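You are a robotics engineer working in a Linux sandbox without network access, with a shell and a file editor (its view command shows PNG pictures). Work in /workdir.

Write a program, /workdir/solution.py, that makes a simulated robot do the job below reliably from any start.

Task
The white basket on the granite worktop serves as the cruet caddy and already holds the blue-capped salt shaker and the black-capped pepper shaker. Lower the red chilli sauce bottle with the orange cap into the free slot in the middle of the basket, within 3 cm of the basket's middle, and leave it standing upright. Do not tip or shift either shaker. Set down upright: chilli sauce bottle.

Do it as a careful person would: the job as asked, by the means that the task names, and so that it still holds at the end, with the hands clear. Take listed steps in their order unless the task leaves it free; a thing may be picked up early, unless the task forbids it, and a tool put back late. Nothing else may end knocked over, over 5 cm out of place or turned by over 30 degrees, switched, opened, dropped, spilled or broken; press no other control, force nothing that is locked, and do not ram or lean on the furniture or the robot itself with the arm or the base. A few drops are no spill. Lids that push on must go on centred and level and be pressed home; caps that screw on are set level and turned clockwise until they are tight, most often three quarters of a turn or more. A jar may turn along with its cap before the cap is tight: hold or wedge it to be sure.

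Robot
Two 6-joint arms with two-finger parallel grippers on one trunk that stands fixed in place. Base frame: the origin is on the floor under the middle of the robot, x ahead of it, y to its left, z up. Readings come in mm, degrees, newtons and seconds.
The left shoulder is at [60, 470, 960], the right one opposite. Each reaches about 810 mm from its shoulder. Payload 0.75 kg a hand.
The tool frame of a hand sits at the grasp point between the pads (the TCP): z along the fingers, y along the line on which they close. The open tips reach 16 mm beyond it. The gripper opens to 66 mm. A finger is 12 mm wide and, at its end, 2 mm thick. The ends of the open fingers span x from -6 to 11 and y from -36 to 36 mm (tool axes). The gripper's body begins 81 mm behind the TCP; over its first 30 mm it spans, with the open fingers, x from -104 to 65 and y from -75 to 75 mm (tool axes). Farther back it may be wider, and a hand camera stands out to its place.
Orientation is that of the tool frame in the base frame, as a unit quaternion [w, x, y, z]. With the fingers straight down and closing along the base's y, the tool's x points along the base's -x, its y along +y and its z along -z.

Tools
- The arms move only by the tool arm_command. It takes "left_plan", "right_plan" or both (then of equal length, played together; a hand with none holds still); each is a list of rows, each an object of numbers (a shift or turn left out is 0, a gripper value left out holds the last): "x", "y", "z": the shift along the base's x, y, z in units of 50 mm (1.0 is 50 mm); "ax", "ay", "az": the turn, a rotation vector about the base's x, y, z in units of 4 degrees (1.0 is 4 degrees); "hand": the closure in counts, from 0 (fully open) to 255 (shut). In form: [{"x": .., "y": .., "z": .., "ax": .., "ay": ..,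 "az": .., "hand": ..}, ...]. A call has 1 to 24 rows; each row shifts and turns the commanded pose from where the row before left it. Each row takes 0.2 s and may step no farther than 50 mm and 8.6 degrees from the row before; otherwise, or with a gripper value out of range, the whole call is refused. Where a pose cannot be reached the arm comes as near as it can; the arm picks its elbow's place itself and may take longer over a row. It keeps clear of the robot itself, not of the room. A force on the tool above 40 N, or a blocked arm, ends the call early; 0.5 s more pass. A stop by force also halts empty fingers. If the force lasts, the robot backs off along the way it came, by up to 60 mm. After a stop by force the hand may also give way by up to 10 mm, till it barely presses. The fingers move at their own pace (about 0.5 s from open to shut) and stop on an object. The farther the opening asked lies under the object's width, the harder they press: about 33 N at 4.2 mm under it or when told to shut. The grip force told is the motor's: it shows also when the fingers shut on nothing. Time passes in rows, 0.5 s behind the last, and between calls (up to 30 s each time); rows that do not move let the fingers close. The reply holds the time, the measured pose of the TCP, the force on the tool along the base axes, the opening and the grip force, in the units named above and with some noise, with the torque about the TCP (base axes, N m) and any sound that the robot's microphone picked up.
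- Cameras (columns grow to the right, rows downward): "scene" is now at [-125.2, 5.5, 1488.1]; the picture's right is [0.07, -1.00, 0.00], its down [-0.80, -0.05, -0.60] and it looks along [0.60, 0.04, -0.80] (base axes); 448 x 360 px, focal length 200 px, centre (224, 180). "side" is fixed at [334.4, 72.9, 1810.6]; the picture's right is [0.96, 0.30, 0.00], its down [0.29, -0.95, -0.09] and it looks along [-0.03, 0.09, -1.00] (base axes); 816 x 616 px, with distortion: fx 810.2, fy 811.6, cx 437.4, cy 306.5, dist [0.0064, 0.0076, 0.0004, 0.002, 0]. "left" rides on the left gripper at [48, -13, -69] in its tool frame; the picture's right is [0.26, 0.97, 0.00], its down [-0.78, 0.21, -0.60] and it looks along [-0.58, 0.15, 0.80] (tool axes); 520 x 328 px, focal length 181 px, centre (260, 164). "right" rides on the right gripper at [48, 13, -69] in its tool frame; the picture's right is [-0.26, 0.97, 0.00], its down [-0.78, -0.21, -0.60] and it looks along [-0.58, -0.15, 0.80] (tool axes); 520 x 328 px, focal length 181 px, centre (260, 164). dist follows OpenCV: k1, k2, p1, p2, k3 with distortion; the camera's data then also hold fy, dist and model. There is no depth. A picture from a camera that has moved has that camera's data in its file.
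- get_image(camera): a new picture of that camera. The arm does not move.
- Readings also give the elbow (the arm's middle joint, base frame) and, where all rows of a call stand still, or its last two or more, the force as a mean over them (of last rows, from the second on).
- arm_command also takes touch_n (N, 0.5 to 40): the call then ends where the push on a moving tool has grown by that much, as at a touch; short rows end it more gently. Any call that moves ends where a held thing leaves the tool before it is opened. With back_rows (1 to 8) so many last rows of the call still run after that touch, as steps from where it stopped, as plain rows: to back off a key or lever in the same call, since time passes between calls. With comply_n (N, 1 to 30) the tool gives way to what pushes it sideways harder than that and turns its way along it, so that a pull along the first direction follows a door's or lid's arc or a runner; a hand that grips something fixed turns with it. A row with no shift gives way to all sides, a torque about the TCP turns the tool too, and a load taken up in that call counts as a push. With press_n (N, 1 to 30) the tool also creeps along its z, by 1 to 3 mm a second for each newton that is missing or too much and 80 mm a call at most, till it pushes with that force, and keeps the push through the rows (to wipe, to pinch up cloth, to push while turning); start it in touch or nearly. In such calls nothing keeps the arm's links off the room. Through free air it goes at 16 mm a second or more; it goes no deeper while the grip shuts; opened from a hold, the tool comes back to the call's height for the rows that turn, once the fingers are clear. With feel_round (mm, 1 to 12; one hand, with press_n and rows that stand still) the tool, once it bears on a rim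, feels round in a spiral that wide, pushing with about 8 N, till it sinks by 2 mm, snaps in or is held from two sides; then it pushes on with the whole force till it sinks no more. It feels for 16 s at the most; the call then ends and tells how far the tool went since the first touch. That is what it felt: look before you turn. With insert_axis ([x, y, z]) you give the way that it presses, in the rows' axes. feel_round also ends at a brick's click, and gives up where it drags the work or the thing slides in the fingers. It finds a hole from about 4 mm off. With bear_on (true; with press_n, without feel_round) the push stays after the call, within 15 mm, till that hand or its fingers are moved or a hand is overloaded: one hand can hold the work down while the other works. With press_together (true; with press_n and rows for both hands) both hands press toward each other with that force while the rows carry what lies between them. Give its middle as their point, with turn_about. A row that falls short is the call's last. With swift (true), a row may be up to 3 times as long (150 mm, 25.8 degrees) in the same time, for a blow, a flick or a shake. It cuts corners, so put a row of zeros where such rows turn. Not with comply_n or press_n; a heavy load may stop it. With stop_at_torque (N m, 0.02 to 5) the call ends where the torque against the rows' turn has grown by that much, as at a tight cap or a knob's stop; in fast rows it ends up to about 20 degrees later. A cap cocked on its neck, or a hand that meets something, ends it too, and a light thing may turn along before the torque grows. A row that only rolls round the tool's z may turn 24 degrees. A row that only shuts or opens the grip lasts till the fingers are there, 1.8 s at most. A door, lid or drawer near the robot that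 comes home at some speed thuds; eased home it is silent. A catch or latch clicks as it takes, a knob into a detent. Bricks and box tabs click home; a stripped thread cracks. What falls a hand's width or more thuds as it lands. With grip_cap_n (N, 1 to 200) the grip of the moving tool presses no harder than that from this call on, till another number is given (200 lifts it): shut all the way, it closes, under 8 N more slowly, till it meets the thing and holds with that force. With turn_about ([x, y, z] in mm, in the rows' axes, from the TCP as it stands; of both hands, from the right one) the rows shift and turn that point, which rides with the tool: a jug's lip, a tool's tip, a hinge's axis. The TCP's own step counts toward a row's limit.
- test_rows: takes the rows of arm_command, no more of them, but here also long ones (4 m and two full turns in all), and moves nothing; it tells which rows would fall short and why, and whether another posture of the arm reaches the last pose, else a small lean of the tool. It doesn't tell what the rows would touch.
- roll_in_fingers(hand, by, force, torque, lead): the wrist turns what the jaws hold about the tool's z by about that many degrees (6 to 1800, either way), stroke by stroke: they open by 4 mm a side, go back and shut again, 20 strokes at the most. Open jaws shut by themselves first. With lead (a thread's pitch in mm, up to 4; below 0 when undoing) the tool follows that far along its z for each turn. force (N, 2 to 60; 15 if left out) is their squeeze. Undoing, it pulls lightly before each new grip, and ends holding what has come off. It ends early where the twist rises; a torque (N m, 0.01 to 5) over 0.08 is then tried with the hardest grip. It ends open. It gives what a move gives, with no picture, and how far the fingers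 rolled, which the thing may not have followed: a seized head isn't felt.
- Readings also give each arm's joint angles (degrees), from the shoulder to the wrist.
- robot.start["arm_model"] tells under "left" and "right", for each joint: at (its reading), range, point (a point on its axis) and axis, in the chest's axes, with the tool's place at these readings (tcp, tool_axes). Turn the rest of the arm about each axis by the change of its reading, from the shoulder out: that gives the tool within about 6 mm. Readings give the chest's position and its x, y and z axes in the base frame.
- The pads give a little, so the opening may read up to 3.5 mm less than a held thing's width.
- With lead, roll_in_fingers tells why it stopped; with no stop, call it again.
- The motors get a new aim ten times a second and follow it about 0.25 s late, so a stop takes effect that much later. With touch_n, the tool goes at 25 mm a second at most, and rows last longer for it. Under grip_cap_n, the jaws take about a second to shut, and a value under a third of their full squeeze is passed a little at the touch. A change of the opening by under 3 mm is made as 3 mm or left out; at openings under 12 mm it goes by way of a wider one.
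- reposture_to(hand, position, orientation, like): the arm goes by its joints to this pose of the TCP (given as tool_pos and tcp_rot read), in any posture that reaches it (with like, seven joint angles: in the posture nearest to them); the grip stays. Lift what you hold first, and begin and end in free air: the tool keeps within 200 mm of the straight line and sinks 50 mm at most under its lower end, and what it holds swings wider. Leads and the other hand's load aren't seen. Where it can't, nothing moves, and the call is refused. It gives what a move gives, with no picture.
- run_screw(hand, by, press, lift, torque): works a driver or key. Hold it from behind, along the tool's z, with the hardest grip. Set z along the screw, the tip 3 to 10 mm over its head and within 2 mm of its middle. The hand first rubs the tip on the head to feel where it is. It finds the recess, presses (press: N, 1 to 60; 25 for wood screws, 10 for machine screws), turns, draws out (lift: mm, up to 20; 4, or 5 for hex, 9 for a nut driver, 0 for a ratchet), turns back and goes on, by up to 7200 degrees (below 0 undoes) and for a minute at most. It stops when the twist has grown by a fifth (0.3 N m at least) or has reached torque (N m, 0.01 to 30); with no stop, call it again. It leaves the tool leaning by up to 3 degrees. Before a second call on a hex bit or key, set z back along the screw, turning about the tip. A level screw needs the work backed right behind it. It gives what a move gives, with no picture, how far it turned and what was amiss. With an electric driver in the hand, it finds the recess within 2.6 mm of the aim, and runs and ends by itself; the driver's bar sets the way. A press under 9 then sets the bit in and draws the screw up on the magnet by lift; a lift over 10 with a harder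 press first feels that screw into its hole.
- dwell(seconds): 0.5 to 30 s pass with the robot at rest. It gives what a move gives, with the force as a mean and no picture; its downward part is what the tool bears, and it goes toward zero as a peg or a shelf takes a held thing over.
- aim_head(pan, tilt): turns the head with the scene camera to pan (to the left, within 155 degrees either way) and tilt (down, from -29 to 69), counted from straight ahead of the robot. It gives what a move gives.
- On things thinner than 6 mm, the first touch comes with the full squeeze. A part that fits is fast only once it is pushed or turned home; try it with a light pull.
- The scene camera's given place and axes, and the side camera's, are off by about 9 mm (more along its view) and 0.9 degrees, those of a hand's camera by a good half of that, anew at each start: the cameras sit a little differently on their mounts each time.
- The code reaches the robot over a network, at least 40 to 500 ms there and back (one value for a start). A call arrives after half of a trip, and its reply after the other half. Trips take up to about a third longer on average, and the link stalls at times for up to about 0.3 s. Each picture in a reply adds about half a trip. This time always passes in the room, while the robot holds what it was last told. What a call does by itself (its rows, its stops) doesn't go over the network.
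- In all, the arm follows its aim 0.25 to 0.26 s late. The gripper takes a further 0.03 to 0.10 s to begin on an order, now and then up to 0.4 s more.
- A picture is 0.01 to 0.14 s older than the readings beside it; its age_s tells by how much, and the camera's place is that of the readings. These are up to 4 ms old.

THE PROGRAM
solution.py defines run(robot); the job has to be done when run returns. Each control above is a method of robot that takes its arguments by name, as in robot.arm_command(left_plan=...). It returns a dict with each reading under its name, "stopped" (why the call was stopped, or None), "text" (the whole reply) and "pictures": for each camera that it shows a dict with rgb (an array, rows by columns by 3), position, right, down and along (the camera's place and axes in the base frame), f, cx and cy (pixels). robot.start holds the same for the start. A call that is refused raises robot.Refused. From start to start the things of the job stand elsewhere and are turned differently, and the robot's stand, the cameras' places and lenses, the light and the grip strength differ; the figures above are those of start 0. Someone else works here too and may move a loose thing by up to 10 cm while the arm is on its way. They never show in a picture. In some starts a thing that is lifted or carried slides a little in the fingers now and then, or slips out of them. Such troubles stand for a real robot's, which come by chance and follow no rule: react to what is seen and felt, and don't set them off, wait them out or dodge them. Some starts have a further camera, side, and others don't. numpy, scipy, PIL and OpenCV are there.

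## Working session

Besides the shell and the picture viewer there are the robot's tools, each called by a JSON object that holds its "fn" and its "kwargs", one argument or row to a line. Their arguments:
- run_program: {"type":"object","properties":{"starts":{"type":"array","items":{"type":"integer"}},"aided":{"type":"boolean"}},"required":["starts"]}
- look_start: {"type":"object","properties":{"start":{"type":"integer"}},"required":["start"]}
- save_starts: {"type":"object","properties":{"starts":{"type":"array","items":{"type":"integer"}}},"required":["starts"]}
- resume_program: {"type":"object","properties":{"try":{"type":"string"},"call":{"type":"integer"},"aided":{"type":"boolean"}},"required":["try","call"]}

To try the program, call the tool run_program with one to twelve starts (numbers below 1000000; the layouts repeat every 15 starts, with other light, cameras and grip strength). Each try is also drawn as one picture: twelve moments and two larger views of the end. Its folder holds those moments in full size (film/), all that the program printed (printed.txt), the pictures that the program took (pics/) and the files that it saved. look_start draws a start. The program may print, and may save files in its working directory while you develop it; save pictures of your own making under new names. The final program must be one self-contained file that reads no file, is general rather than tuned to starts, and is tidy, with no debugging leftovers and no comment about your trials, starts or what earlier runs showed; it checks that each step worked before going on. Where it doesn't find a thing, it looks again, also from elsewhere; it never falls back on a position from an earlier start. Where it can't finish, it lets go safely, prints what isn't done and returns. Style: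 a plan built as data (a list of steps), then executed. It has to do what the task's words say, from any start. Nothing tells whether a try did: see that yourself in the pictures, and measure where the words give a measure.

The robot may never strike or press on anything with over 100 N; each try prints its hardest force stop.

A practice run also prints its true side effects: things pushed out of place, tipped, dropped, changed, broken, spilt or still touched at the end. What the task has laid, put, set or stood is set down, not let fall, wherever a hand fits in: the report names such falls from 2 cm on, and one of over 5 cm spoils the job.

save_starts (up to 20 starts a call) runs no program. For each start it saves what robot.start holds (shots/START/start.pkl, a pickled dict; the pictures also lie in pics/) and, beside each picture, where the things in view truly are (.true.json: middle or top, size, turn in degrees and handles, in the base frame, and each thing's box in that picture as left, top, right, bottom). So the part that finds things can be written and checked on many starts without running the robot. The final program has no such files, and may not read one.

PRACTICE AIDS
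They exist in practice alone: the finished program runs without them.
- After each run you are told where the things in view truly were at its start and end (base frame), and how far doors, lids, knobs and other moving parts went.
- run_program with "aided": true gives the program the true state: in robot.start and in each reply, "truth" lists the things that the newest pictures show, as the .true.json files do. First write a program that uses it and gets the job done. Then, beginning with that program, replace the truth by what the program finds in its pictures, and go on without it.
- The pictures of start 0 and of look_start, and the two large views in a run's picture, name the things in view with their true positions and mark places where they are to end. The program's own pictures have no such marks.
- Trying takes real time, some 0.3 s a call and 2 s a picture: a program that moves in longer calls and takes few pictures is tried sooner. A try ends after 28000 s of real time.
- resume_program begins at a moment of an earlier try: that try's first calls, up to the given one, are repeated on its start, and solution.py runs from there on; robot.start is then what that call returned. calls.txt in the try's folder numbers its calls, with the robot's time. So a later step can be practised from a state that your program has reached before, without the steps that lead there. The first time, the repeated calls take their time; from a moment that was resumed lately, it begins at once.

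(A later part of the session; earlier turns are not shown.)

{"fn": "run_program", "kwargs": {
  "starts": [1000,1001,1002,1003,1004,1005,1006,1007,1008,1009]
}}

```text
start 1000: the program ran to its end; ended at 74 s after 49 calls; force stops 0; side effects: none; picture: runs/022_start1000/film.png
truly, at the start (base frame, mm): chilli sauce bottle middle [357.0, 185.0, 964.0], turned -58.0 degrees; white basket top [501.0, 145.0, 884.0], turned -90.0 degrees; salt shaker middle [501.0, 220.0, 932.0], turned -90.0 degrees; pepper shaker middle [501.0, 70.0, 932.0], turned -90.0 degrees; lid middle [357.0, 185.0, 1043.0], turned -58.0 degrees; salt flip cap middle [499.0, 220.0, 982.0], turned to -0.0 degrees (shut 0.0, open 125.0); pepper flip cap middle [499.0, 70.0, 982.0], turned to -0.0 degrees (shut 0.0, open 125.0); white basket middle [501.0, 145.0, 925.0], turned -90.0 degrees; lid middle [745.0, 445.0, 1102.0], turned -95.0 degrees; oats jar middle [745.0, 445.0, 996.0], turned -95.0 degrees; soap dish middle [700.0, 650.0, 1218.0], turned -90.0 degrees
truly, at the end (base frame, mm): chilli sauce bottle middle [502.0, 146.0, 968.0], turned -50.0 degrees; white basket top [501.0, 145.0, 884.0], turned -90.0 degrees; salt shaker middle [501.0, 220.0, 932.0], turned -90.0 degrees; pepper shaker middle [501.0, 70.0, 932.0], turned -90.0 degrees; yellow plate middle [480.0, -470.0, 895.0], turned -90.0 degrees; salt flip cap middle [499.0, 220.0, 982.0], turned to -0.0 degrees (shut 0.0, open 125.0); lid middle [502.0, 146.0, 1047.0], turned -50.0 degrees; lemon reamer middle [480.0, -665.0, 915.0], turned -90.0 degrees; tap spout middle [668.0, -289.0, 968.0], turned to 0.0 degrees (shut -25.0, open 20.0); steel scourer middle [375.0, -735.0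, 896.0], turned -90.0 degrees; tap lever middle [740.0, -380.0, 997.0], turned to -0.0 degrees (shut 0.0, open 28.0); white basket middle [501.0, 145.0, 925.0], turned -90.0 degrees; pepper flip cap middle [499.0, 70.0, 982.0], turned to -0.0 degrees (shut 0.0, open 125.0)
truly, parts that move: salt flip cap turns from 0 (shut) to 125 (open) degrees: -0 at the start, -0 to -0 on the way, -0 at the end; pepper flip cap turns from 0 (shut) to 125 (open) degrees: -0 at the start, -0 to -0 on the way, -0 at the end; tap spout turns from -25 (shut) to 20 (open) degrees: 0 at the start, 0 to 0 on the way, 0 at the end; tap lever turns from 0 (shut) to 28 (open) degrees: -0 at the start, -0 to -0 on the way, -0 at the end
The bottle stands upright between the shakers, 1 mm from the basket's middle.

start 1001: the program ran to its end; ended at 78 s after 49 calls; force stops 0; side effects: none; picture: runs/022_start1001/film.png
truly, at the start (base frame, mm): chilli sauce bottle middle [495.0, 64.0, 964.0], turned 66.0 degrees; white basket top [639.0, 221.0, 884.0], turned -90.0 degrees; salt shaker middle [639.0, 296.0, 932.0], turned -90.0 degrees; pepper shaker middle [639.0, 146.0, 932.0], turned -90.0 degrees; lid middle [495.0, 64.0, 1043.0], turned 66.0 degrees; salt flip cap middle [637.0, 296.0, 982.0], turned to -0.0 degrees (shut 0.0, open 125.0); pepper flip cap middle [637.0, 146.0, 982.0], turned to -0.0 degrees (shut 0.0, open 125.0); white basket middle [639.0, 221.0, 925.0], turned -90.0 degrees
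truly, at the end (base frame, mm): chilli sauce bottle middle [643.0, 222.0, 968.0], turned 86.0 degrees; white basket top [639.0, 221.0, 884.0], turned -90.0 degrees; salt shaker middle [639.0, 296.0, 932.0], turned -90.0 degrees; pepper shaker middle [639.0, 146.0, 932.0], turned -90.0 degrees; yellow plate middle [480.0, -470.0, 895.0], turned -90.0 degrees; lemon reamer middle [480.0, -665.0, 915.0], turned -90.0 degrees; tap spout middle [668.0, -289.0, 968.0], turned to 0.0 degrees (shut -25.0, open 20.0); steel scourer middle [375.0, -735.0, 896.0], turned -90.0 degrees; salt flip cap middle [637.0, 296.0, 982.0], turned to -0.0 degrees (shut 0.0, open 125.0); lid middle [643.0, 222.0, 1047.0], turned 86.0 degrees; tap lever middle [740.0, -380.0, 997.0], turned to -0.0 degrees (shut 0.0, open 28.0)
truly, parts that move: salt flip cap turns from 0 (shut) to 125 (open) degrees: -0 at the start, -0 to -0 on the way, -0 at the end; pepper flip cap turns from 0 (shut) to 125 (open) degrees: -0 at the start, -0 to -0 on the way, -0 at the end; tap spout turns from -25 (shut) to 20 (open) degrees: 0 at the start, 0 to 0 on the way, 0 at the end; tap lever turns from 0 (shut) to 28 (open) degrees: -0 at the start, -0 to -0 on the way, -0 at the end; left sliding window slides from 0 (shut) to 380 (open) mm: 0 at the start, 0 to 0 on the way, 0 at the end; washer water tap turns from 0 (shut) to 90 (open) degrees: 0 at the start, 0 to 0 on the way, 0 at the end
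The bottle stands upright between the shakers, 4 mm from the basket's middle.

start 1002: the program ran to its end; ended at 67 s after 48 calls; force stops 0; side effects: none; picture: runs/022_start1002/film.png
truly, at the start (base frame, mm): chilli sauce bottle middle [292.0, 236.0, 964.0], turned -67.0 degrees; white basket top [539.0, 245.0, 884.0], turned -90.0 degrees; salt shaker middle [539.0, 320.0, 932.0], turned -90.0 degrees; pepper shaker middle [539.0, 170.0, 932.0], turned -90.0 degrees; lemon reamer middle [480.0, -565.0, 915.0], turned -90.0 degrees; lid middle [292.0, 236.0, 1043.0], turned -67.0 degrees; yellow plate middle [480.0, -370.0, 895.0], turned -90.0 degrees; steel scourer middle [375.0, -635.0, 896.0], turned -90.0 degrees; yellow cup middle [420.0, -745.0, 905.0], turned -90.0 degrees; salt flip cap middle [537.0, 320.0, 982.0], turned to -0.0 degrees (shut 0.0, open 125.0); plate stand middle [720.0, -470.0, 948.0], turned -90.0 degrees; patterned plate middle [754.0, -470.0, 1003.0], turned -90.0 degrees; pepper flip cap middle [537.0, 170.0, 982.0], turned to -0.0 degrees (shut 0.0, open 125.0); vinegar bottle middle [565.0, -815.0, 1004.0], turned -110.0 degrees; tap lever middle [740.0, -280.0, 997.0], turned to -0.0 degrees (shut 0.0, open 28.0); tap spout middle [668.0, -189.0, 968.0], turned to 0.0 degrees (shut -25.0, open 20.0)
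truly, at the end (base frame, mm): chilli sauce bottle middle [540.0, 241.0, 968.0], turned -47.0 degrees; white basket top [539.0, 245.0, 884.0], turned -90.0 degrees; salt shaker middle [539.0, 320.0, 932.0], turned -90.0 degrees; pepper shaker middle [539.0, 170.0, 932.0], turned -90.0 degrees; lemon reamer middle [480.0, -565.0, 915.0], turned -90.0 degrees; yellow plate middle [480.0, -370.0, 895.0], turned -90.0 degrees; steel scourer middle [375.0, -635.0, 896.0], turned -90.0 degrees; yellow cup middle [420.0, -745.0, 905.0], turned -90.0 degrees; lid middle [540.0, 241.0, 1047.0], turned -47.0 degrees; salt flip cap middle [537.0, 320.0, 982.0], turned to -0.0 degrees (shut 0.0, open 125.0); plate stand middle [720.0, -470.0, 948.0], turned -90.0 degrees; patterned plate middle [754.0, -470.0, 1003.0], turned -90.0 degrees; vinegar bottle middle [565.0, -815.0, 1004.0], turned -110.0 degrees; pepper flip cap middle [537.0, 170.0, 982.0], turned to -0.0 degrees (shut 0.0, open 125.0); tap lever middle [740.0, -280.0, 997.0], turned to -0.0 degrees (shut 0.0, open 28.0); tap spout middle [668.0, -189.0, 968.0], turned to 0.0 degrees (shut -25.0, open 20.0)
truly, parts that move: salt flip cap turns from 0 (shut) to 125 (open) degrees: -0 at the start, -0 to -0 on the way, -0 at the end; pepper flip cap turns from 0 (shut) to 125 (open) degrees: -0 at the start, -0 to -0 on the way, -0 at the end; tap lever turns from 0 (shut) to 28 (open) degrees: -0 at the start, -0 to -0 on the way, -0 at the end; tap spout turns from -25 (shut) to 20 (open) degrees: 0 at the start, 0 to 0 on the way, 0 at the end
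The bottle stands upright between the shakers, 5 mm from the basket's middle.

start 1003: the program ran to its end; ended at 77 s after 58 calls; force stops 0; side effects: none; picture: runs/022_start1003/film.png
truly, at the start (base frame, mm): chilli sauce bottle middle [385.0, 124.0, 964.0], turned 151.0 degrees; white basket top [496.0, 195.0, 884.0], turned -90.0 degrees; salt shaker middle [496.0, 270.0, 932.0], turned -90.0 degrees; pepper shaker middle [496.0, 120.0, 932.0], turned -90.0 degrees; lid middle [385.0, 124.0, 1043.0], turned 151.0 degrees; salt flip cap middle [494.0, 270.0, 982.0], turned to -0.0 degrees (shut 0.0, open 125.0); pepper flip cap middle [494.0, 120.0, 982.0], turned to -0.0 degrees (shut 0.0, open 125.0); white basket middle [496.0, 195.0, 925.0], turned -90.0 degrees; lid middle [745.0, 495.0, 1102.0], turned -95.0 degrees; oats jar middle [745.0, 495.0, 996.0], turned -95.0 degrees; soap dish middle [700.0, 700.0, 1218.0], turned -90.0 degrees
truly, at the end (base frame, mm): chilli sauce bottle middle [494.0, 199.0, 968.0], turned 165.0 degrees; white basket top [496.0, 195.0, 884.0], turned -90.0 degrees; salt shaker middle [496.0, 270.0, 932.0], turned -90.0 degrees; pepper shaker middle [496.0, 120.0, 932.0], turned -90.0 degrees; yellow plate middle [480.0, -420.0, 895.0], turned -90.0 degrees; salt flip cap middle [494.0, 270.0, 982.0], turned to -0.0 degrees (shut 0.0, open 125.0); lid middle [494.0, 199.0, 1047.0], turned 165.0 degrees; lemon reamer middle [480.0, -615.0, 915.0], turned -90.0 degrees; steel scourer middle [375.0, -685.0, 896.0], turned -90.0 degrees; white basket middle [496.0, 195.0, 925.0], turned -90.0 degrees; tap spout middle [668.0, -239.0, 968.0], turned to 0.0 degrees (shut -25.0, open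 20.0); pepper flip cap middle [494.0, 120.0, 982.0], turned to -0.0 degrees (shut 0.0, open 125.0); tap lever middle [740.0, -330.0, 997.0], turned to -0.0 degrees (shut 0.0, open 28.0); yellow cup middle [420.0, -795.0, 905.0], turned -90.0 degrees; patterned plate middle [753.0, -520.0, 1003.0], turned -90.0 degrees; plate stand middle [720.0, -520.0, 948.0], turned -90.0 degrees
truly, parts that move: salt flip cap turns from 0 (shut) to 125 (open) degrees: -0 at the start, -0 to -0 on the way, -0 at the end; pepper flip cap turns from 0 (shut) to 125 (open) degrees: -0 at the start, -0 to -0 on the way, -0 at the end; tap spout turns from -25 (shut) to 20 (open) degrees: 0 at the start, 0 to 0 on the way, 0 at the end; tap lever turns from 0 (shut) to 28 (open) degrees: -0 at the start, -0 to -0 on the way, -0 at the end
The bottle stands upright between the shakers, 2 mm from the basket's middle.

start 1004: the program ran to its end; ended at 56 s after 44 calls; force stops 0; side effects: none; picture: runs/022_start1004/film.png
truly, at the start (base frame, mm): chilli sauce bottle middle [336.0, 210.0, 964.0], turned -83.0 degrees; white basket top [528.0, 145.0, 884.0], turned -90.0 degrees; salt shaker middle [528.0, 220.0, 932.0], turned -90.0 degrees; pepper shaker middle [528.0, 70.0, 932.0], turned -90.0 degrees; lid middle [336.0, 210.0, 1043.0], turned -83.0 degrees; salt flip cap middle [526.0, 220.0, 982.0], turned to -0.0 degrees (shut 0.0, open 125.0); pepper flip cap middle [526.0, 70.0, 982.0], turned to -0.0 degrees (shut 0.0, open 125.0); white basket middle [528.0, 145.0, 925.0], turned -90.0 degrees; lid middle [745.0, 445.0, 1102.0], turned -95.0 degrees; oats jar middle [745.0, 445.0, 996.0], turned -95.0 degrees; soap dish middle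 [700.0, 650.0, 1218.0], turned -90.0 degrees
truly, at the end (base frame, mm): chilli sauce bottle middle [530.0, 149.0, 968.0], turned -74.0 degrees; white basket top [528.0, 145.0, 884.0], turned -90.0 degrees; salt shaker middle [528.0, 220.0, 932.0], turned -90.0 degrees; pepper shaker middle [528.0, 70.0, 932.0], turned -90.0 degrees; yellow plate middle [480.0, -470.0, 895.0], turned -90.0 degrees; salt flip cap middle [526.0, 220.0, 982.0], turned to -0.0 degrees (shut 0.0, open 125.0); lemon reamer middle [480.0, -665.0, 915.0], turned -90.0 degrees; lid middle [530.0, 149.0, 1047.0], turned -74.0 degrees; tap spout middle [668.0, -289.0, 968.0], turned to 0.0 degrees (shut -25.0, open 20.0); steel scourer middle [375.0, -735.0, 896.0], turned -90.0 degrees; tap lever middle [740.0, -380.0, 997.0], turned to -0.0 degrees (shut 0.0, open 28.0); white basket middle [528.0, 145.0, 925.0], turned -90.0 degrees
truly, parts that move: salt flip cap turns from 0 (shut) to 125 (open) degrees: -0 at the start, -0 to -0 on the way, -0 at the end; pepper flip cap turns from 0 (shut) to 125 (open) degrees: -0 at the start, -0 to -0 on the way, -0 at the end; tap spout turns from -25 (shut) to 20 (open) degrees: 0 at the start, 0 to 0 on the way, 0 at the end; tap lever turns from 0 (shut) to 28 (open) degrees: -0 at the start, -0 to -0 on the way, -0 at the end
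The bottle stands upright between the shakers, 2 mm from the basket's middle.

start 1005: the program ran to its end; ended at 250 s after 173 calls; force stops 0; side effects: chilli sauce bottle tipped; chilli sauce bottle was dropped, not set down; picture: runs/022_start1005/film.png
truly, at the start (base frame, mm): chilli sauce bottle middle [303.0, 102.0, 964.0], turned 86.0 degrees; white basket top [546.0, 195.0, 884.0], turned -90.0 degrees; salt shaker middle [546.0, 270.0, 932.0], turned -90.0 degrees; pepper shaker middle [546.0, 120.0, 932.0], turned -90.0 degrees; lid middle [303.0, 102.0, 1043.0], turned 86.0 degrees; salt flip cap middle [544.0, 270.0, 982.0], turned to -0.0 degrees (shut 0.0, open 125.0); pepper flip cap middle [544.0, 120.0, 982.0], turned to -0.0 degrees (shut 0.0, open 125.0); white basket middle [546.0, 195.0, 925.0], turned -90.0 degrees; lid middle [745.0, 495.0, 1102.0], turned -95.0 degrees; tap spout middle [668.0, -239.0, 968.0], turned to 0.0 degrees (shut -25.0, open 20.0)
truly, at the end (base frame, mm): white basket top [546.0, 195.0, 884.0], turned -90.0 degrees; salt shaker middle [546.0, 270.0, 932.0], turned -90.0 degrees; pepper shaker middle [546.0, 120.0, 932.0], turned -90.0 degrees; yellow plate middle [480.0, -420.0, 895.0], turned -90.0 degrees; salt flip cap middle [544.0, 270.0, 982.0], turned to -0.0 degrees (shut 0.0, open 125.0); lemon reamer middle [480.0, -615.0, 915.0], turned -90.0 degrees; steel scourer middle [375.0, -685.0, 896.0], turned -90.0 degrees; tap spout middle [668.0, -239.0, 968.0], turned to 0.0 degrees (shut -25.0, open 20.0); white basket middle [546.0, 195.0, 925.0], turned -90.0 degrees; pepper flip cap middle [544.0, 120.0, 982.0], turned to -0.0 degrees (shut 0.0, open 125.0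); tap lever middle [740.0, -330.0, 997.0], turned to -0.0 degrees (shut 0.0, open 28.0)
truly, parts that move: salt flip cap turns from 0 (shut) to 125 (open) degrees: -0 at the start, -0 to -0 on the way, -0 at the end; pepper flip cap turns from 0 (shut) to 125 (open) degrees: -0 at the start, -0 to -0 on the way, -0 at the end; tap spout turns from -25 (shut) to 20 (open) degrees: 0 at the start, 0 to 0 on the way, 0 at the end; tap lever turns from 0 (shut) to 28 (open) degrees: -0 at the start, -0 to -0 on the way, -0 at the end
Couldn't keep a firm hold: the cap sits 13 mm off the middle of the pads.
Couldn't carry it up to the basket: stopped in row 9 (left hand): the held thing left the tool; the commanded pose is now the measured one.
Couldn't lift it off: stopped in row 4 (left hand): the held thing left the tool; the commanded pose is now the measured one.
Couldn't find the bottle and the basket: the bottle and the basket with its shakers aren't both to be seen.
Couldn't find the bottle and the basket: the bottle and the basket with its shakers aren't both to be seen.
Couldn't find the bottle and the basket: the bottle and the basket with its shakers aren't both to be seen.
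Couldn't find the bottle and the basket: the bottle and the basket with its shakers aren't both to be seen.
Couldn't find the bottle and the basket: the bottle and the basket with its shakers aren't both to be seen.
Couldn't find the bottle and the basket: the bottle and the basket with its shakers aren't both to be seen.
Not done: the bottle isn't known to stand upright in the middle of the basket.

start 1006: the program ran to its end; ended at 66 s after 47 calls; force stops 0; side effects: none; picture: runs/022_start1006/film.png
truly, at the start (base frame, mm): chilli sauce bottle middle [392.0, 198.0, 964.0], turned 59.0 degrees; white basket top [563.0, 145.0, 884.0], turned -90.0 degrees; salt shaker middle [563.0, 220.0, 932.0], turned -90.0 degrees; pepper shaker middle [563.0, 70.0, 932.0], turned -90.0 degrees; lid middle [392.0, 198.0, 1043.0], turned 59.0 degrees; yellow plate middle [530.0, -470.0, 895.0], turned -90.0 degrees; lemon reamer middle [530.0, -665.0, 915.0], turned -90.0 degrees; steel scourer middle [425.0, -735.0, 896.0], turned -90.0 degrees; salt flip cap middle [561.0, 220.0, 982.0], turned to -0.0 degrees (shut 0.0, open 125.0); pepper flip cap middle [561.0, 70.0, 982.0], turned to -0.0 degrees (shut 0.0, open 125.0); white basket middle [563.0, 145.0, 925.0], turned -90.0 degrees; tap spout middle [718.0, -289.0, 968.0], turned to 0.0 degrees (shut -25.0, open 20.0); yellow cup middle [470.0, -845.0, 905.0], turned -90.0 degrees; tap lever middle [790.0, -380.0, 997.0], turned to -0.0 degrees (shut 0.0, open 28.0); plate stand middle [770.0, -570.0, 948.0], turned -90.0 degrees; patterned plate middle [804.0, -570.0, 1003.0], turned -90.0 degrees
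truly, at the end (base frame, mm): chilli sauce bottle middle [571.0, 145.0, 968.0], turned 66.0 degrees; white basket top [563.0, 145.0, 884.0], turned -90.0 degrees; salt shaker middle [563.0, 220.0, 932.0], turned -90.0 degrees; pepper shaker middle [563.0, 70.0, 932.0], turned -90.0 degrees; yellow plate middle [530.0, -470.0, 895.0], turned -90.0 degrees; lemon reamer middle [530.0, -665.0, 915.0], turned -90.0 degrees; steel scourer middle [425.0, -735.0, 896.0], turned -90.0 degrees; tap spout middle [718.0, -289.0, 968.0], turned to 0.0 degrees (shut -25.0, open 20.0); salt flip cap middle [561.0, 220.0, 982.0], turned to -0.0 degrees (shut 0.0, open 125.0); lid middle [571.0, 145.0, 1047.0], turned 66.0 degrees; yellow cup middle [470.0, -845.0, 905.0], turned -90.0 degrees; tap lever middle [790.0, -380.0, 997.0], turned to -0.0 degrees (shut 0.0, open 28.0); plate stand middle [770.0, -570.0, 948.0], turned -90.0 degrees; patterned plate middle [804.0, -570.0, 1003.0], turned -90.0 degrees
truly, parts that move: salt flip cap turns from 0 (shut) to 125 (open) degrees: -0 at the start, -0 to -0 on the way, -0 at the end; pepper flip cap turns from 0 (shut) to 125 (open) degrees: -0 at the start, -0 to -0 on the way, -0 at the end; tap spout turns from -25 (shut) to 20 (open) degrees: 0 at the start, 0 to 0 on the way, 0 at the end; tap lever turns from 0 (shut) to 28 (open) degrees: -0 at the start, -0 to -0 on the way, -0 at the end
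The bottle stands upright between the shakers, 6 mm from the basket's middle.

start 1007: the program ran to its end; ended at 50 s after 45 calls; force stops 0; side effects: none; picture: runs/022_start1007/film.png
truly, at the start (base frame, mm): chilli sauce bottle middle [292.0, 188.0, 964.0], turned -12.0 degrees; white basket top [462.0, 195.0, 884.0], turned -90.0 degrees; salt shaker middle [462.0, 270.0, 932.0], turned -90.0 degrees; pepper shaker middle [462.0, 120.0, 932.0], turned -90.0 degrees; yellow plate middle [480.0, -420.0, 895.0], turned -90.0 degrees; lid middle [292.0, 188.0, 1043.0], turned -12.0 degrees; lemon reamer middle [480.0, -615.0, 915.0], turned -90.0 degrees; steel scourer middle [375.0, -685.0, 896.0], turned -90.0 degrees; salt flip cap middle [460.0, 270.0, 982.0], turned to -0.0 degrees (shut 0.0, open 125.0); pepper flip cap middle [460.0, 120.0, 982.0], turned to -0.0 degrees (shut 0.0, open 125.0); yellow cup middle [420.0, -795.0, 905.0], turned -90.0 degrees; plate stand middle [720.0, -520.0, 948.0], turned -90.0 degrees; patterned plate middle [754.0, -520.0, 1003.0], turned -90.0 degrees; white basket middle [462.0, 195.0, 925.0], turned -90.0 degrees; tap spout middle [668.0, -239.0, 968.0], turned to 0.0 degrees (shut -25.0, open 20.0); tap lever middle [740.0, -330.0, 997.0], turned to -0.0 degrees (shut 0.0, open 28.0)
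truly, at the end (base frame, mm): chilli sauce bottle middle [463.0, 197.0, 968.0], turned 5.0 degrees; white basket top [462.0, 195.0, 884.0], turned -90.0 degrees; salt shaker middle [462.0, 270.0, 932.0], turned -90.0 degrees; pepper shaker middle [462.0, 120.0, 932.0], turned -90.0 degrees; yellow plate middle [480.0, -420.0, 895.0], turned -90.0 degrees; lemon reamer middle [480.0, -615.0, 915.0], turned -90.0 degrees; steel scourer middle [375.0, -685.0, 896.0], turned -90.0 degrees; salt flip cap middle [460.0, 270.0, 982.0], turned to -0.0 degrees (shut 0.0, open 125.0); lid middle [463.0, 197.0, 1047.0], turned 5.0 degrees; yellow cup middle [420.0, -795.0, 905.0], turned -90.0 degrees; plate stand middle [720.0, -520.0, 948.0], turned -90.0 degrees; patterned plate middle [754.0, -520.0, 1003.0], turned -90.0 degrees; tap spout middle [668.0, -239.0, 968.0], turned to 0.0 degrees (shut -25.0, open 20.0); tap lever middle [740.0, -330.0, 997.0], turned to -0.0 degrees (shut 0.0, open 28.0); white basket middle [462.0, 195.0, 925.0], turned -90.0 degrees; pepper flip cap middle [460.0, 120.0, 982.0], turned to -0.0 degrees (shut 0.0, open 125.0)
truly, parts that move: salt flip cap turns from 0 (shut) to 125 (open) degrees: -0 at the start, -0 to -0 on the way, -0 at the end; pepper flip cap turns from 0 (shut) to 125 (open) degrees: -0 at the start, -0 to -0 on the way, -0 at the end; tap spout turns from -25 (shut) to 20 (open) degrees: 0 at the start, 0 to 0 on the way, 0 at the end; tap lever turns from 0 (shut) to 28 (open) degrees: -0 at the start, -0 to -0 on the way, -0 at the end
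The bottle stands upright between the shakers, 1 mm from the basket's middle.

start 1008: the program ran to its end; ended at 67 s after 46 calls; force stops 0; side effects: none; picture: runs/022_start1008/film.png
truly, at the start (base frame, mm): chilli sauce bottle middle [324.0, 211.0, 964.0], turned 78.0 degrees; white basket top [526.0, 145.0, 884.0], turned -90.0 degrees; salt shaker middle [526.0, 220.0, 932.0], turned -90.0 degrees; pepper shaker middle [526.0, 70.0, 932.0], turned -90.0 degrees; lid middle [324.0, 211.0, 1043.0], turned 78.0 degrees; pepper flip cap middle [524.0, 70.0, 982.0], turned to -0.0 degrees (shut 0.0, open 125.0); salt flip cap middle [524.0, 220.0, 982.0], turned to -0.0 degrees (shut 0.0, open 125.0); white basket middle [526.0, 145.0, 925.0], turned -90.0 degrees
truly, at the end (base frame, mm): chilli sauce bottle middle [526.0, 146.0, 968.0], turned 87.0 degrees; white basket top [526.0, 145.0, 884.0], turned -90.0 degrees; salt shaker middle [526.0, 220.0, 932.0], turned -90.0 degrees; pepper shaker middle [526.0, 70.0, 932.0], turned -90.0 degrees; yellow plate middle [480.0, -470.0, 895.0], turned -90.0 degrees; salt flip cap middle [524.0, 220.0, 982.0], turned to -0.0 degrees (shut 0.0, open 125.0); lemon reamer middle [480.0, -665.0, 915.0], turned -90.0 degrees; lid middle [526.0, 146.0, 1047.0], turned 87.0 degrees; tap spout middle [668.0, -289.0, 968.0], turned to 0.0 degrees (shut -25.0, open 20.0); steel scourer middle [375.0, -735.0, 896.0], turned -90.0 degrees; tap lever middle [740.0, -380.0, 997.0], turned to -0.0 degrees (shut 0.0, open 28.0); white basket middle [526.0, 145.0, 925.0], turned -90.0 degrees; pepper flip cap middle [524.0, 70.0, 982.0], turned to -0.0 degrees (shut 0.0, open 125.0)
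truly, parts that move: pepper flip cap turns from 0 (shut) to 125 (open) degrees: -0 at the start, -0 to -0 on the way, -0 at the end; salt flip cap turns from 0 (shut) to 125 (open) degrees: -0 at the start, -0 to -0 on the way, -0 at the end; tap spout turns from -25 (shut) to 20 (open) degrees: 0 at the start, 0 to 0 on the way, 0 at the end; tap lever turns from 0 (shut) to 28 (open) degrees: -0 at the start, -0 to -0 on the way, -0 at the end
The bottle stands upright between the shakers, 2 mm from the basket's middle.

start 1009: the program ran to its end; ended at 55 s after 42 calls; force stops 0; side effects: none; picture: runs/022_start1009/film.png
truly, at the start (base frame, mm): chilli sauce bottle middle [393.0, 163.0, 964.0], turned -71.0 degrees; white basket top [541.0, 195.0, 884.0], turned -90.0 degrees; salt shaker middle [541.0, 270.0, 932.0], turned -90.0 degrees; pepper shaker middle [541.0, 120.0, 932.0], turned -90.0 degrees; lid middle [393.0, 163.0, 1043.0], turned -71.0 degrees; yellow plate middle [480.0, -420.0, 895.0], turned -90.0 degrees; lemon reamer middle [480.0, -615.0, 915.0], turned -90.0 degrees; salt flip cap middle [539.0, 270.0, 982.0], turned to -0.0 degrees (shut 0.0, open 125.0); steel scourer middle [375.0, -685.0, 896.0], turned -90.0 degrees; white basket middle [541.0, 195.0, 925.0], turned -90.0 degrees; pepper flip cap middle [539.0, 120.0, 982.0], turned to -0.0 degrees (shut 0.0, open 125.0); yellow cup middle [420.0, -795.0, 905.0], turned -90.0 degrees; plate stand middle [720.0, -520.0, 948.0], turned -90.0 degrees; patterned plate middle [754.0, -520.0, 1003.0], turned -90.0 degrees; tap spout middle [668.0, -239.0, 968.0], turned to 0.0 degrees (shut -25.0, open 20.0); tap lever middle [740.0, -330.0,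 997.0], turned to -0.0 degrees (shut 0.0, open 28.0)
truly, at the end (base frame, mm): chilli sauce bottle middle [541.0, 198.0, 968.0], turned -58.0 degrees; white basket top [541.0, 195.0, 884.0], turned -90.0 degrees; salt shaker middle [541.0, 270.0, 932.0], turned -90.0 degrees; pepper shaker middle [541.0, 120.0, 932.0], turned -90.0 degrees; yellow plate middle [480.0, -420.0, 895.0], turned -90.0 degrees; lemon reamer middle [480.0, -615.0, 915.0], turned -90.0 degrees; steel scourer middle [375.0, -685.0, 896.0], turned -90.0 degrees; salt flip cap middle [539.0, 270.0, 982.0], turned to -0.0 degrees (shut 0.0, open 125.0); lid middle [541.0, 198.0, 1047.0], turned -58.0 degrees; yellow cup middle [420.0, -795.0, 905.0], turned -90.0 degrees; plate stand middle [720.0, -520.0, 948.0], turned -90.0 degrees; patterned plate middle [754.0, -520.0, 1003.0], turned -90.0 degrees; tap spout middle [668.0, -239.0, 968.0], turned to 0.0 degrees (shut -25.0, open 20.0); tap lever middle [740.0, -330.0, 997.0], turned to -0.0 degrees (shut 0.0, open 28.0); pepper flip cap middle [539.0, 120.0, 982.0], turned to -0.0 degrees (shut 0.0, open 125.0); white basket middle [541.0, 195.0, 925.0], turned -90.0 degrees
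truly, parts that move: salt flip cap turns from 0 (shut) to 125 (open) degrees: -0 at the start, -0 to -0 on the way, -0 at the end; pepper flip cap turns from 0 (shut) to 125 (open) degrees: -0 at the start, -0 to -0 on the way, -0 at the end; tap spout turns from -25 (shut) to 20 (open) degrees: 0 at the start, 0 to 0 on the way, 0 at the end; tap lever turns from 0 (shut) to 28 (open) degrees: -0 at the start, -0 to -0 on the way, -0 at the end
The bottle stands upright between the shakers, 4 mm from the basket's middle.
```

```bash
cd /workdir; md5sum solution.py; wc -l solution.py; ls runs | tail -15; ls runs/022_start1005; cat runs/022_start1005/printed.txt; cat runs/022_start1005/calls.txt; ls runs/022_start1005/pics runs/022_start1005/film
```

```text
4a431432a78527b1e0f855150061cd72  solution.py
1129 solution.py
021_start168
021_start171
021_start173
021_start174
021_start175
022_start1000
022_start1001
022_start1002
022_start1003
022_start1004
022_start1005
022_start1006
022_start1007
022_start1008
022_start1009
calls.txt
film
film.png
pics
printed.txt
solution.py
Couldn't keep a firm hold: the cap sits 13 mm off the middle of the pads.
Couldn't carry it up to the basket: stopped in row 9 (left hand): the held thing left the tool; the commanded pose is now the measured one.
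Couldn't lift it off: stopped in row 4 (left hand): the held thing left the tool; the commanded pose is now the measured one.
Couldn't find the bottle and the basket: the bottle and the basket with its shakers aren't both to be seen.
Couldn't find the bottle and the basket: the bottle and the basket with its shakers aren't both to be seen.
Couldn't find the bottle and the basket: the bottle and the basket with its shakers aren't both to be seen.
Couldn't find the bottle and the basket: the bottle and the basket with its shakers aren't both to be seen.
Couldn't find the bottle and the basket: the bottle and the basket with its shakers aren't both to be seen.
Couldn't find the bottle and the basket: the bottle and the basket with its shakers aren't both to be seen.
Not done: the bottle isn't known to stand upright in the middle of the basket.
1 1.4 s arm_command
2 5.4 s arm_command
3 6.8 s arm_command
4 9.7 s arm_command
5 11.1 s aim_head
6 11.3 s get_image
7 12.7 s get_image
8 16.2 s arm_command
9 16.4 s get_image
10 19.0 s arm_command
11 19.3 s get_image
12 22.1 s arm_command
13 23.2 s arm_command
14 23.5 s get_image
15 25.4 s arm_command
16 25.7 s get_image
17 28.1 s arm_command
18 29.5 s arm_command
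19 29.8 s get_image
20 30.3 s get_image
21 33.2 s arm_command
22 33.5 s get_image
23 35.5 s arm_command
24 35.8 s get_image
25 37.5 s arm_command
26 37.8 s get_image
27 40.6 s arm_command
28 43.1 s arm_command
29 44.5 s arm_command
30 47.9 s arm_command
31 49.1 s aim_head
32 49.4 s get_image
33 50.6 s get_image
34 54.1 s arm_command
35 54.4 s get_image
36 56.9 s arm_command
37 57.1 s get_image
38 59.8 s arm_command
39 61.0 s arm_command
40 61.2 s get_image
41 63.1 s arm_command
42 63.4 s get_image
43 65.4 s arm_command
44 66.8 s arm_command
45 67.0 s get_image
46 67.6 s get_image
47 70.9 s arm_command
48 72.6 s arm_command
49 75.2 s arm_command
50 78.0 s arm_command
51 79.2 s aim_head
52 79.5 s get_image
53 80.7 s get_image
54 82.2 s reposture_to
55 84.6 s reposture_to
56 85.8 s arm_command
57 86.1 s get_image
58 90.2 s arm_command
59 91.4 s arm_command
60 91.6 s get_image
61 94.3 s arm_command
62 95.6 s arm_command
63 97.2 s arm_command
64 97.4 s get_image
65 98.0 s get_image
66 102.9 s arm_command
67 103.2 s get_image
68 105.9 s reposture_to
69 108.3 s reposture_to
70 108.5 s get_image
71 110.6 s arm_command
72 110.8 s get_image
73 114.5 s arm_command
74 114.7 s get_image
75 118.0 s arm_command
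76 118.2 s get_image
77 121.1 s arm_command
78 121.3 s get_image
79 123.4 s arm_command
80 123.7 s get_image
81 126.8 s arm_command
82 129.3 s arm_command
83 131.5 s arm_command
84 133.3 s reposture_to
85 134.9 s reposture_to
86 136.2 s aim_head
87 136.4 s get_image
88 137.7 s get_image
89 141.2 s arm_command
90 141.4 s get_image
91 143.9 s arm_command
92 144.1 s get_image
93 146.8 s arm_command
94 147.9 s arm_command
95 148.2 s get_image
96 150.1 s arm_command
97 150.4 s get_image
98 152.8 s arm_command
99 154.6 s arm_command
100 157.1 s arm_command
101 160.5 s arm_command
102 161.7 s aim_head
103 162.0 s get_image
104 163.7 s aim_head
105 164.0 s get_image
106 165.9 s aim_head
107 166.1 s get_image
108 168.0 s aim_head
109 168.2 s get_image
110 168.8 s get_image
111 171.7 s arm_command
112 171.9 s get_image
113 175.2 s arm_command
114 176.6 s aim_head
115 176.8 s get_image
116 178.6 s aim_head
117 178.9 s get_image
118 180.8 s aim_head
119 181.1 s get_image
120 182.9 s aim_head
121 183.2 s get_image
122 183.8 s get_image
123 186.7 s arm_command
124 186.9 s get_image
125 190.2 s arm_command
126 191.6 s aim_head
127 191.8 s get_image
128 193.6 s aim_head
129 194.0 s get_image
130 195.9 s aim_head
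131 196.2 s get_image
132 198.0 s aim_head
133 198.2 s get_image
134 198.8 s get_image
135 201.8 s arm_command
136 202.0 s get_image
137 205.3 s arm_command
138 206.7 s aim_head
139 206.9 s get_image
140 208.6 s aim_head
141 208.9 s get_image
142 210.8 s aim_head
143 211.1 s get_image
144 212.9 s aim_head
145 213.2 s get_image
146 213.8 s get_image
147 216.8 s arm_command
148 217.0 s get_image
149 220.3 s arm_command
150 221.7 s aim_head
151 221.9 s get_image
152 223.7 s aim_head
153 223.9 s get_image
154 225.8 s aim_head
155 226.1 s get_image
156 227.9 s aim_head
157 228.1 s get_image
158 228.7 s get_image
159 231.6 s arm_command
160 231.8 s get_image
161 235.2 s arm_command
162 236.5 s aim_head
163 236.8 s get_image
164 238.5 s aim_head
165 238.8 s get_image
166 240.7 s aim_head
167 240.9 s get_image
168 242.8 s aim_head
169 243.0 s get_image
170 243.7 s get_image
171 246.6 s arm_command
172 246.8 s get_image
173 250.1 s arm_command
runs/022_start1005/film:
00_0s.png
01_28s.png
02_49s.png
03_79s.png
04_114s.png
05_153s.png
06_166s.png
07_192s.png
08_211s.png
09_228s.png
10_239s.png
11_250s.png

runs/022_start1005/pics:
000_left.json
000_left.png
000_right.json
000_right.png
000_scene.json
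000_scene.png
000_side.json
000_side.png
008_scene.json
008_scene.png
009_left.json
009_left.png
011_left.json
011_left.png
014_left.json
014_left.png
018_left.json
018_left.png
020_left.json
020_left.png
024_left.json
024_left.png
025_left.json
025_left.png
028_left.json
028_left.png
030_left.json
030_left.png
032_left.json
032_left.png
040_scene.json
040_scene.png
041_left.json
041_left.png
043_left.json
043_left.png
046_left.json
046_left.png
050_left.json
050_left.png
052_left.json
052_left.png
056_left.json
056_left.png
057_scene.json
057_scene.png
064_scene.json
064_scene.png
065_left.json
065_left.png
070_left.json
070_left.png
074_left.json
074_left.png
079_left.json
079_left.png
080_left.json
080_left.png
083_left.json
083_left.png
086_left.json
086_left.png
089_left.json
089_left.png
092_left.json
092_left.png
094_left.json
094_left.png
097_left.json
097_left.png
099_left.json
099_left.png
108_scene.json
108_scene.png
109_left.json
109_left.png
111_left.json
111_left.png
114_left.json
114_left.png
117_left.json
117_left.png
119_left.json
119_left.png
127_scene.json
127_scene.png
129_scene.json
129_scene.png
131_scene.json
131_scene.png
133_scene.json
133_scene.png
134_side.json
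134_side.png
136_left.json
136_left.png
139_scene.json
139_scene.png
141_scene.json
141_scene.png
143_scene.json
143_scene.png
145_scene.json
145_scene.png
146_side.json
146_side.png
148_left.json
148_left.png
151_scene.json
151_scene.png
153_scene.json
153_scene.png
155_scene.json
155_scene.png
157_scene.json
157_scene.png
158_side.json
158_side.png
160_left.json
160_left.png
163_scene.json
163_scene.png
165_scene.json
165_scene.png
167_scene.json
167_scene.png
169_scene.json
169_scene.png
170_side.json
170_side.png
172_left.json
172_left.png
175_scene.json
175_scene.png
177_scene.json
177_scene.png
179_scene.json
179_scene.png
181_scene.json
181_scene.png
182_side.json
182_side.png
184_left.json
184_left.png
187_scene.json
187_scene.png
189_scene.json
189_scene.png
191_scene.json
191_scene.png
193_scene.json
193_scene.png
194_side.json
194_side.png
196_left.json
196_left.png
```

View /workdir/runs/022_start1005/film.png

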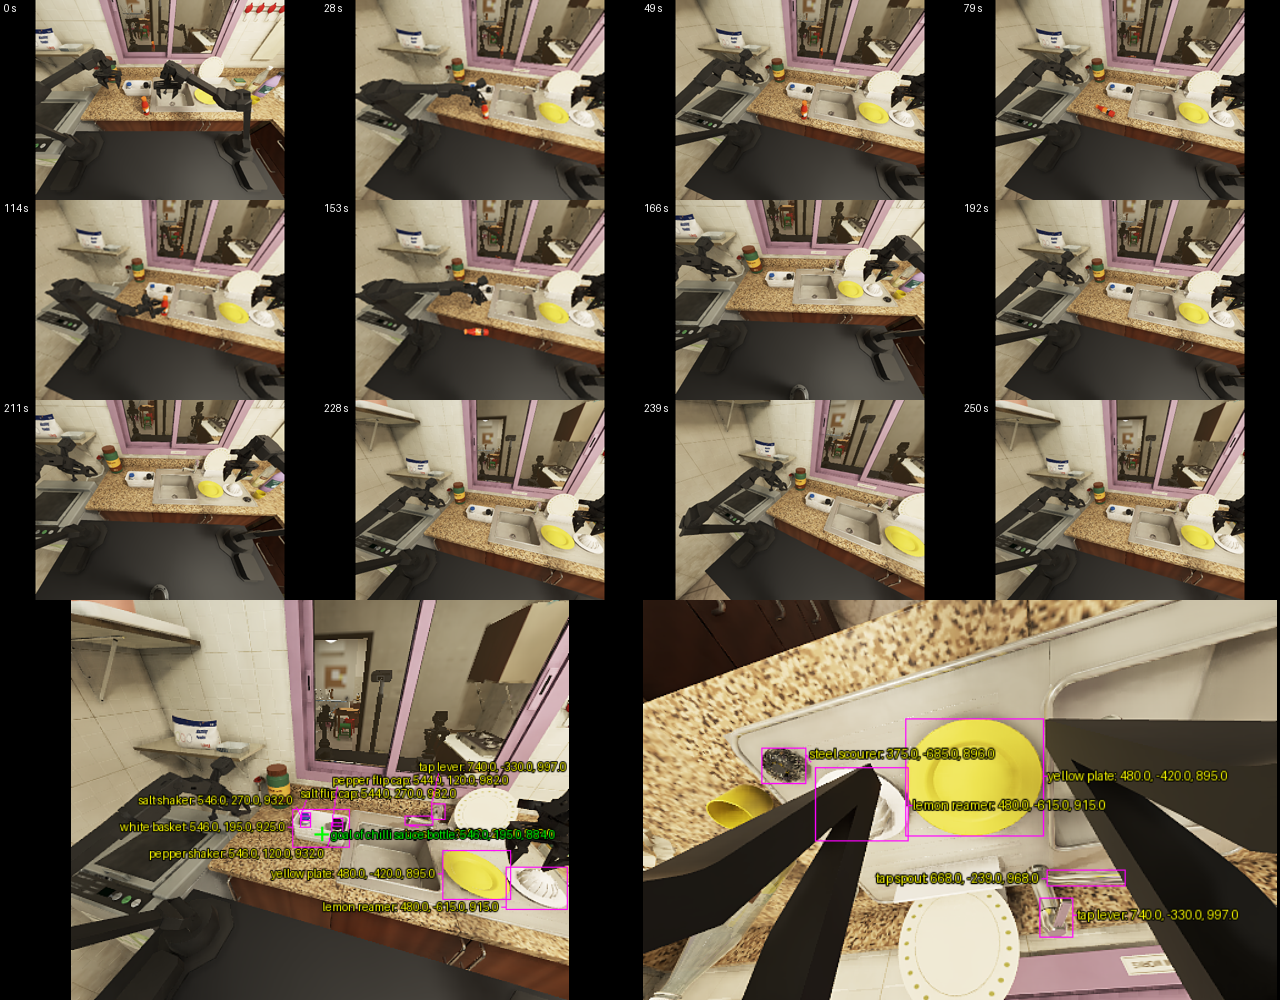

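```bash
cd /workdir/runs/022_start1005; python3 -c "
from PIL import Image, ImageDraw
names=['094_left','097_left','099_left','108_scene','109_left','111_left','114_left','117_left','119_left']
W=Image.new('RGB',(520*3,360*3))
for i,n in enumerate(names):
    im=Image.open('pics/'+n+'.png').convert('RGB')
    ImageDraw.Draw(im).text((4,4),n,fill=(255,255,0))
    W.paste(im,((i%3)*520,(i//3)*360))
W.save('/tmp/m1005.png')
"; for n in 109 111 114 117 119; do cat pics/${n}_left.json | head -c 400; echo; done
```

```text
{"position": [215.8, 410.5, 1186.4], "right": [0.0826, 0.98, -0.1813], "down": [0.2181, 0.1598, 0.9628], "along": [0.9725, -0.119, -0.2005], "f": 181.3, "cx": 260.0, "cy": 164.0, "age_s": 0.045}
{"position": [204.3, 223.8, 1151.5], "right": [0.6896, 0.7053, -0.164], "down": [0.3204, -0.094, 0.9426], "along": [0.6495, -0.7025, -0.2909], "f": 181.3, "cx": 260.0, "cy": 164.0, "age_s": 0.035}
{"position": [221.8, 198.5, 1097.8], "right": [0.7177, 0.6676, -0.1984], "down": [0.2001, 0.0751, 0.9768], "along": [0.667, -0.7408, -0.0797], "f": 181.3, "cx": 260.0, "cy": 164.0, "age_s": 0.047}
{"position": [246.6, 161.0, 1055.8], "right": [0.7157, 0.6704, -0.1958], "down": [0.2076, 0.0634, 0.9762], "along": [0.6667, -0.7394, -0.0939], "f": 181.3, "cx": 260.0, "cy": 164.0, "age_s": 0.032}
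{"position": [246.5, 160.2, 1055.9], "right": [0.7096, 0.6762, -0.198], "down": [0.2081, 0.0674, 0.9758], "along": [0.6731, -0.7337, -0.093], "f": 181.3, "cx": 260.0, "cy": 164.0, "age_s": 0.025}
```

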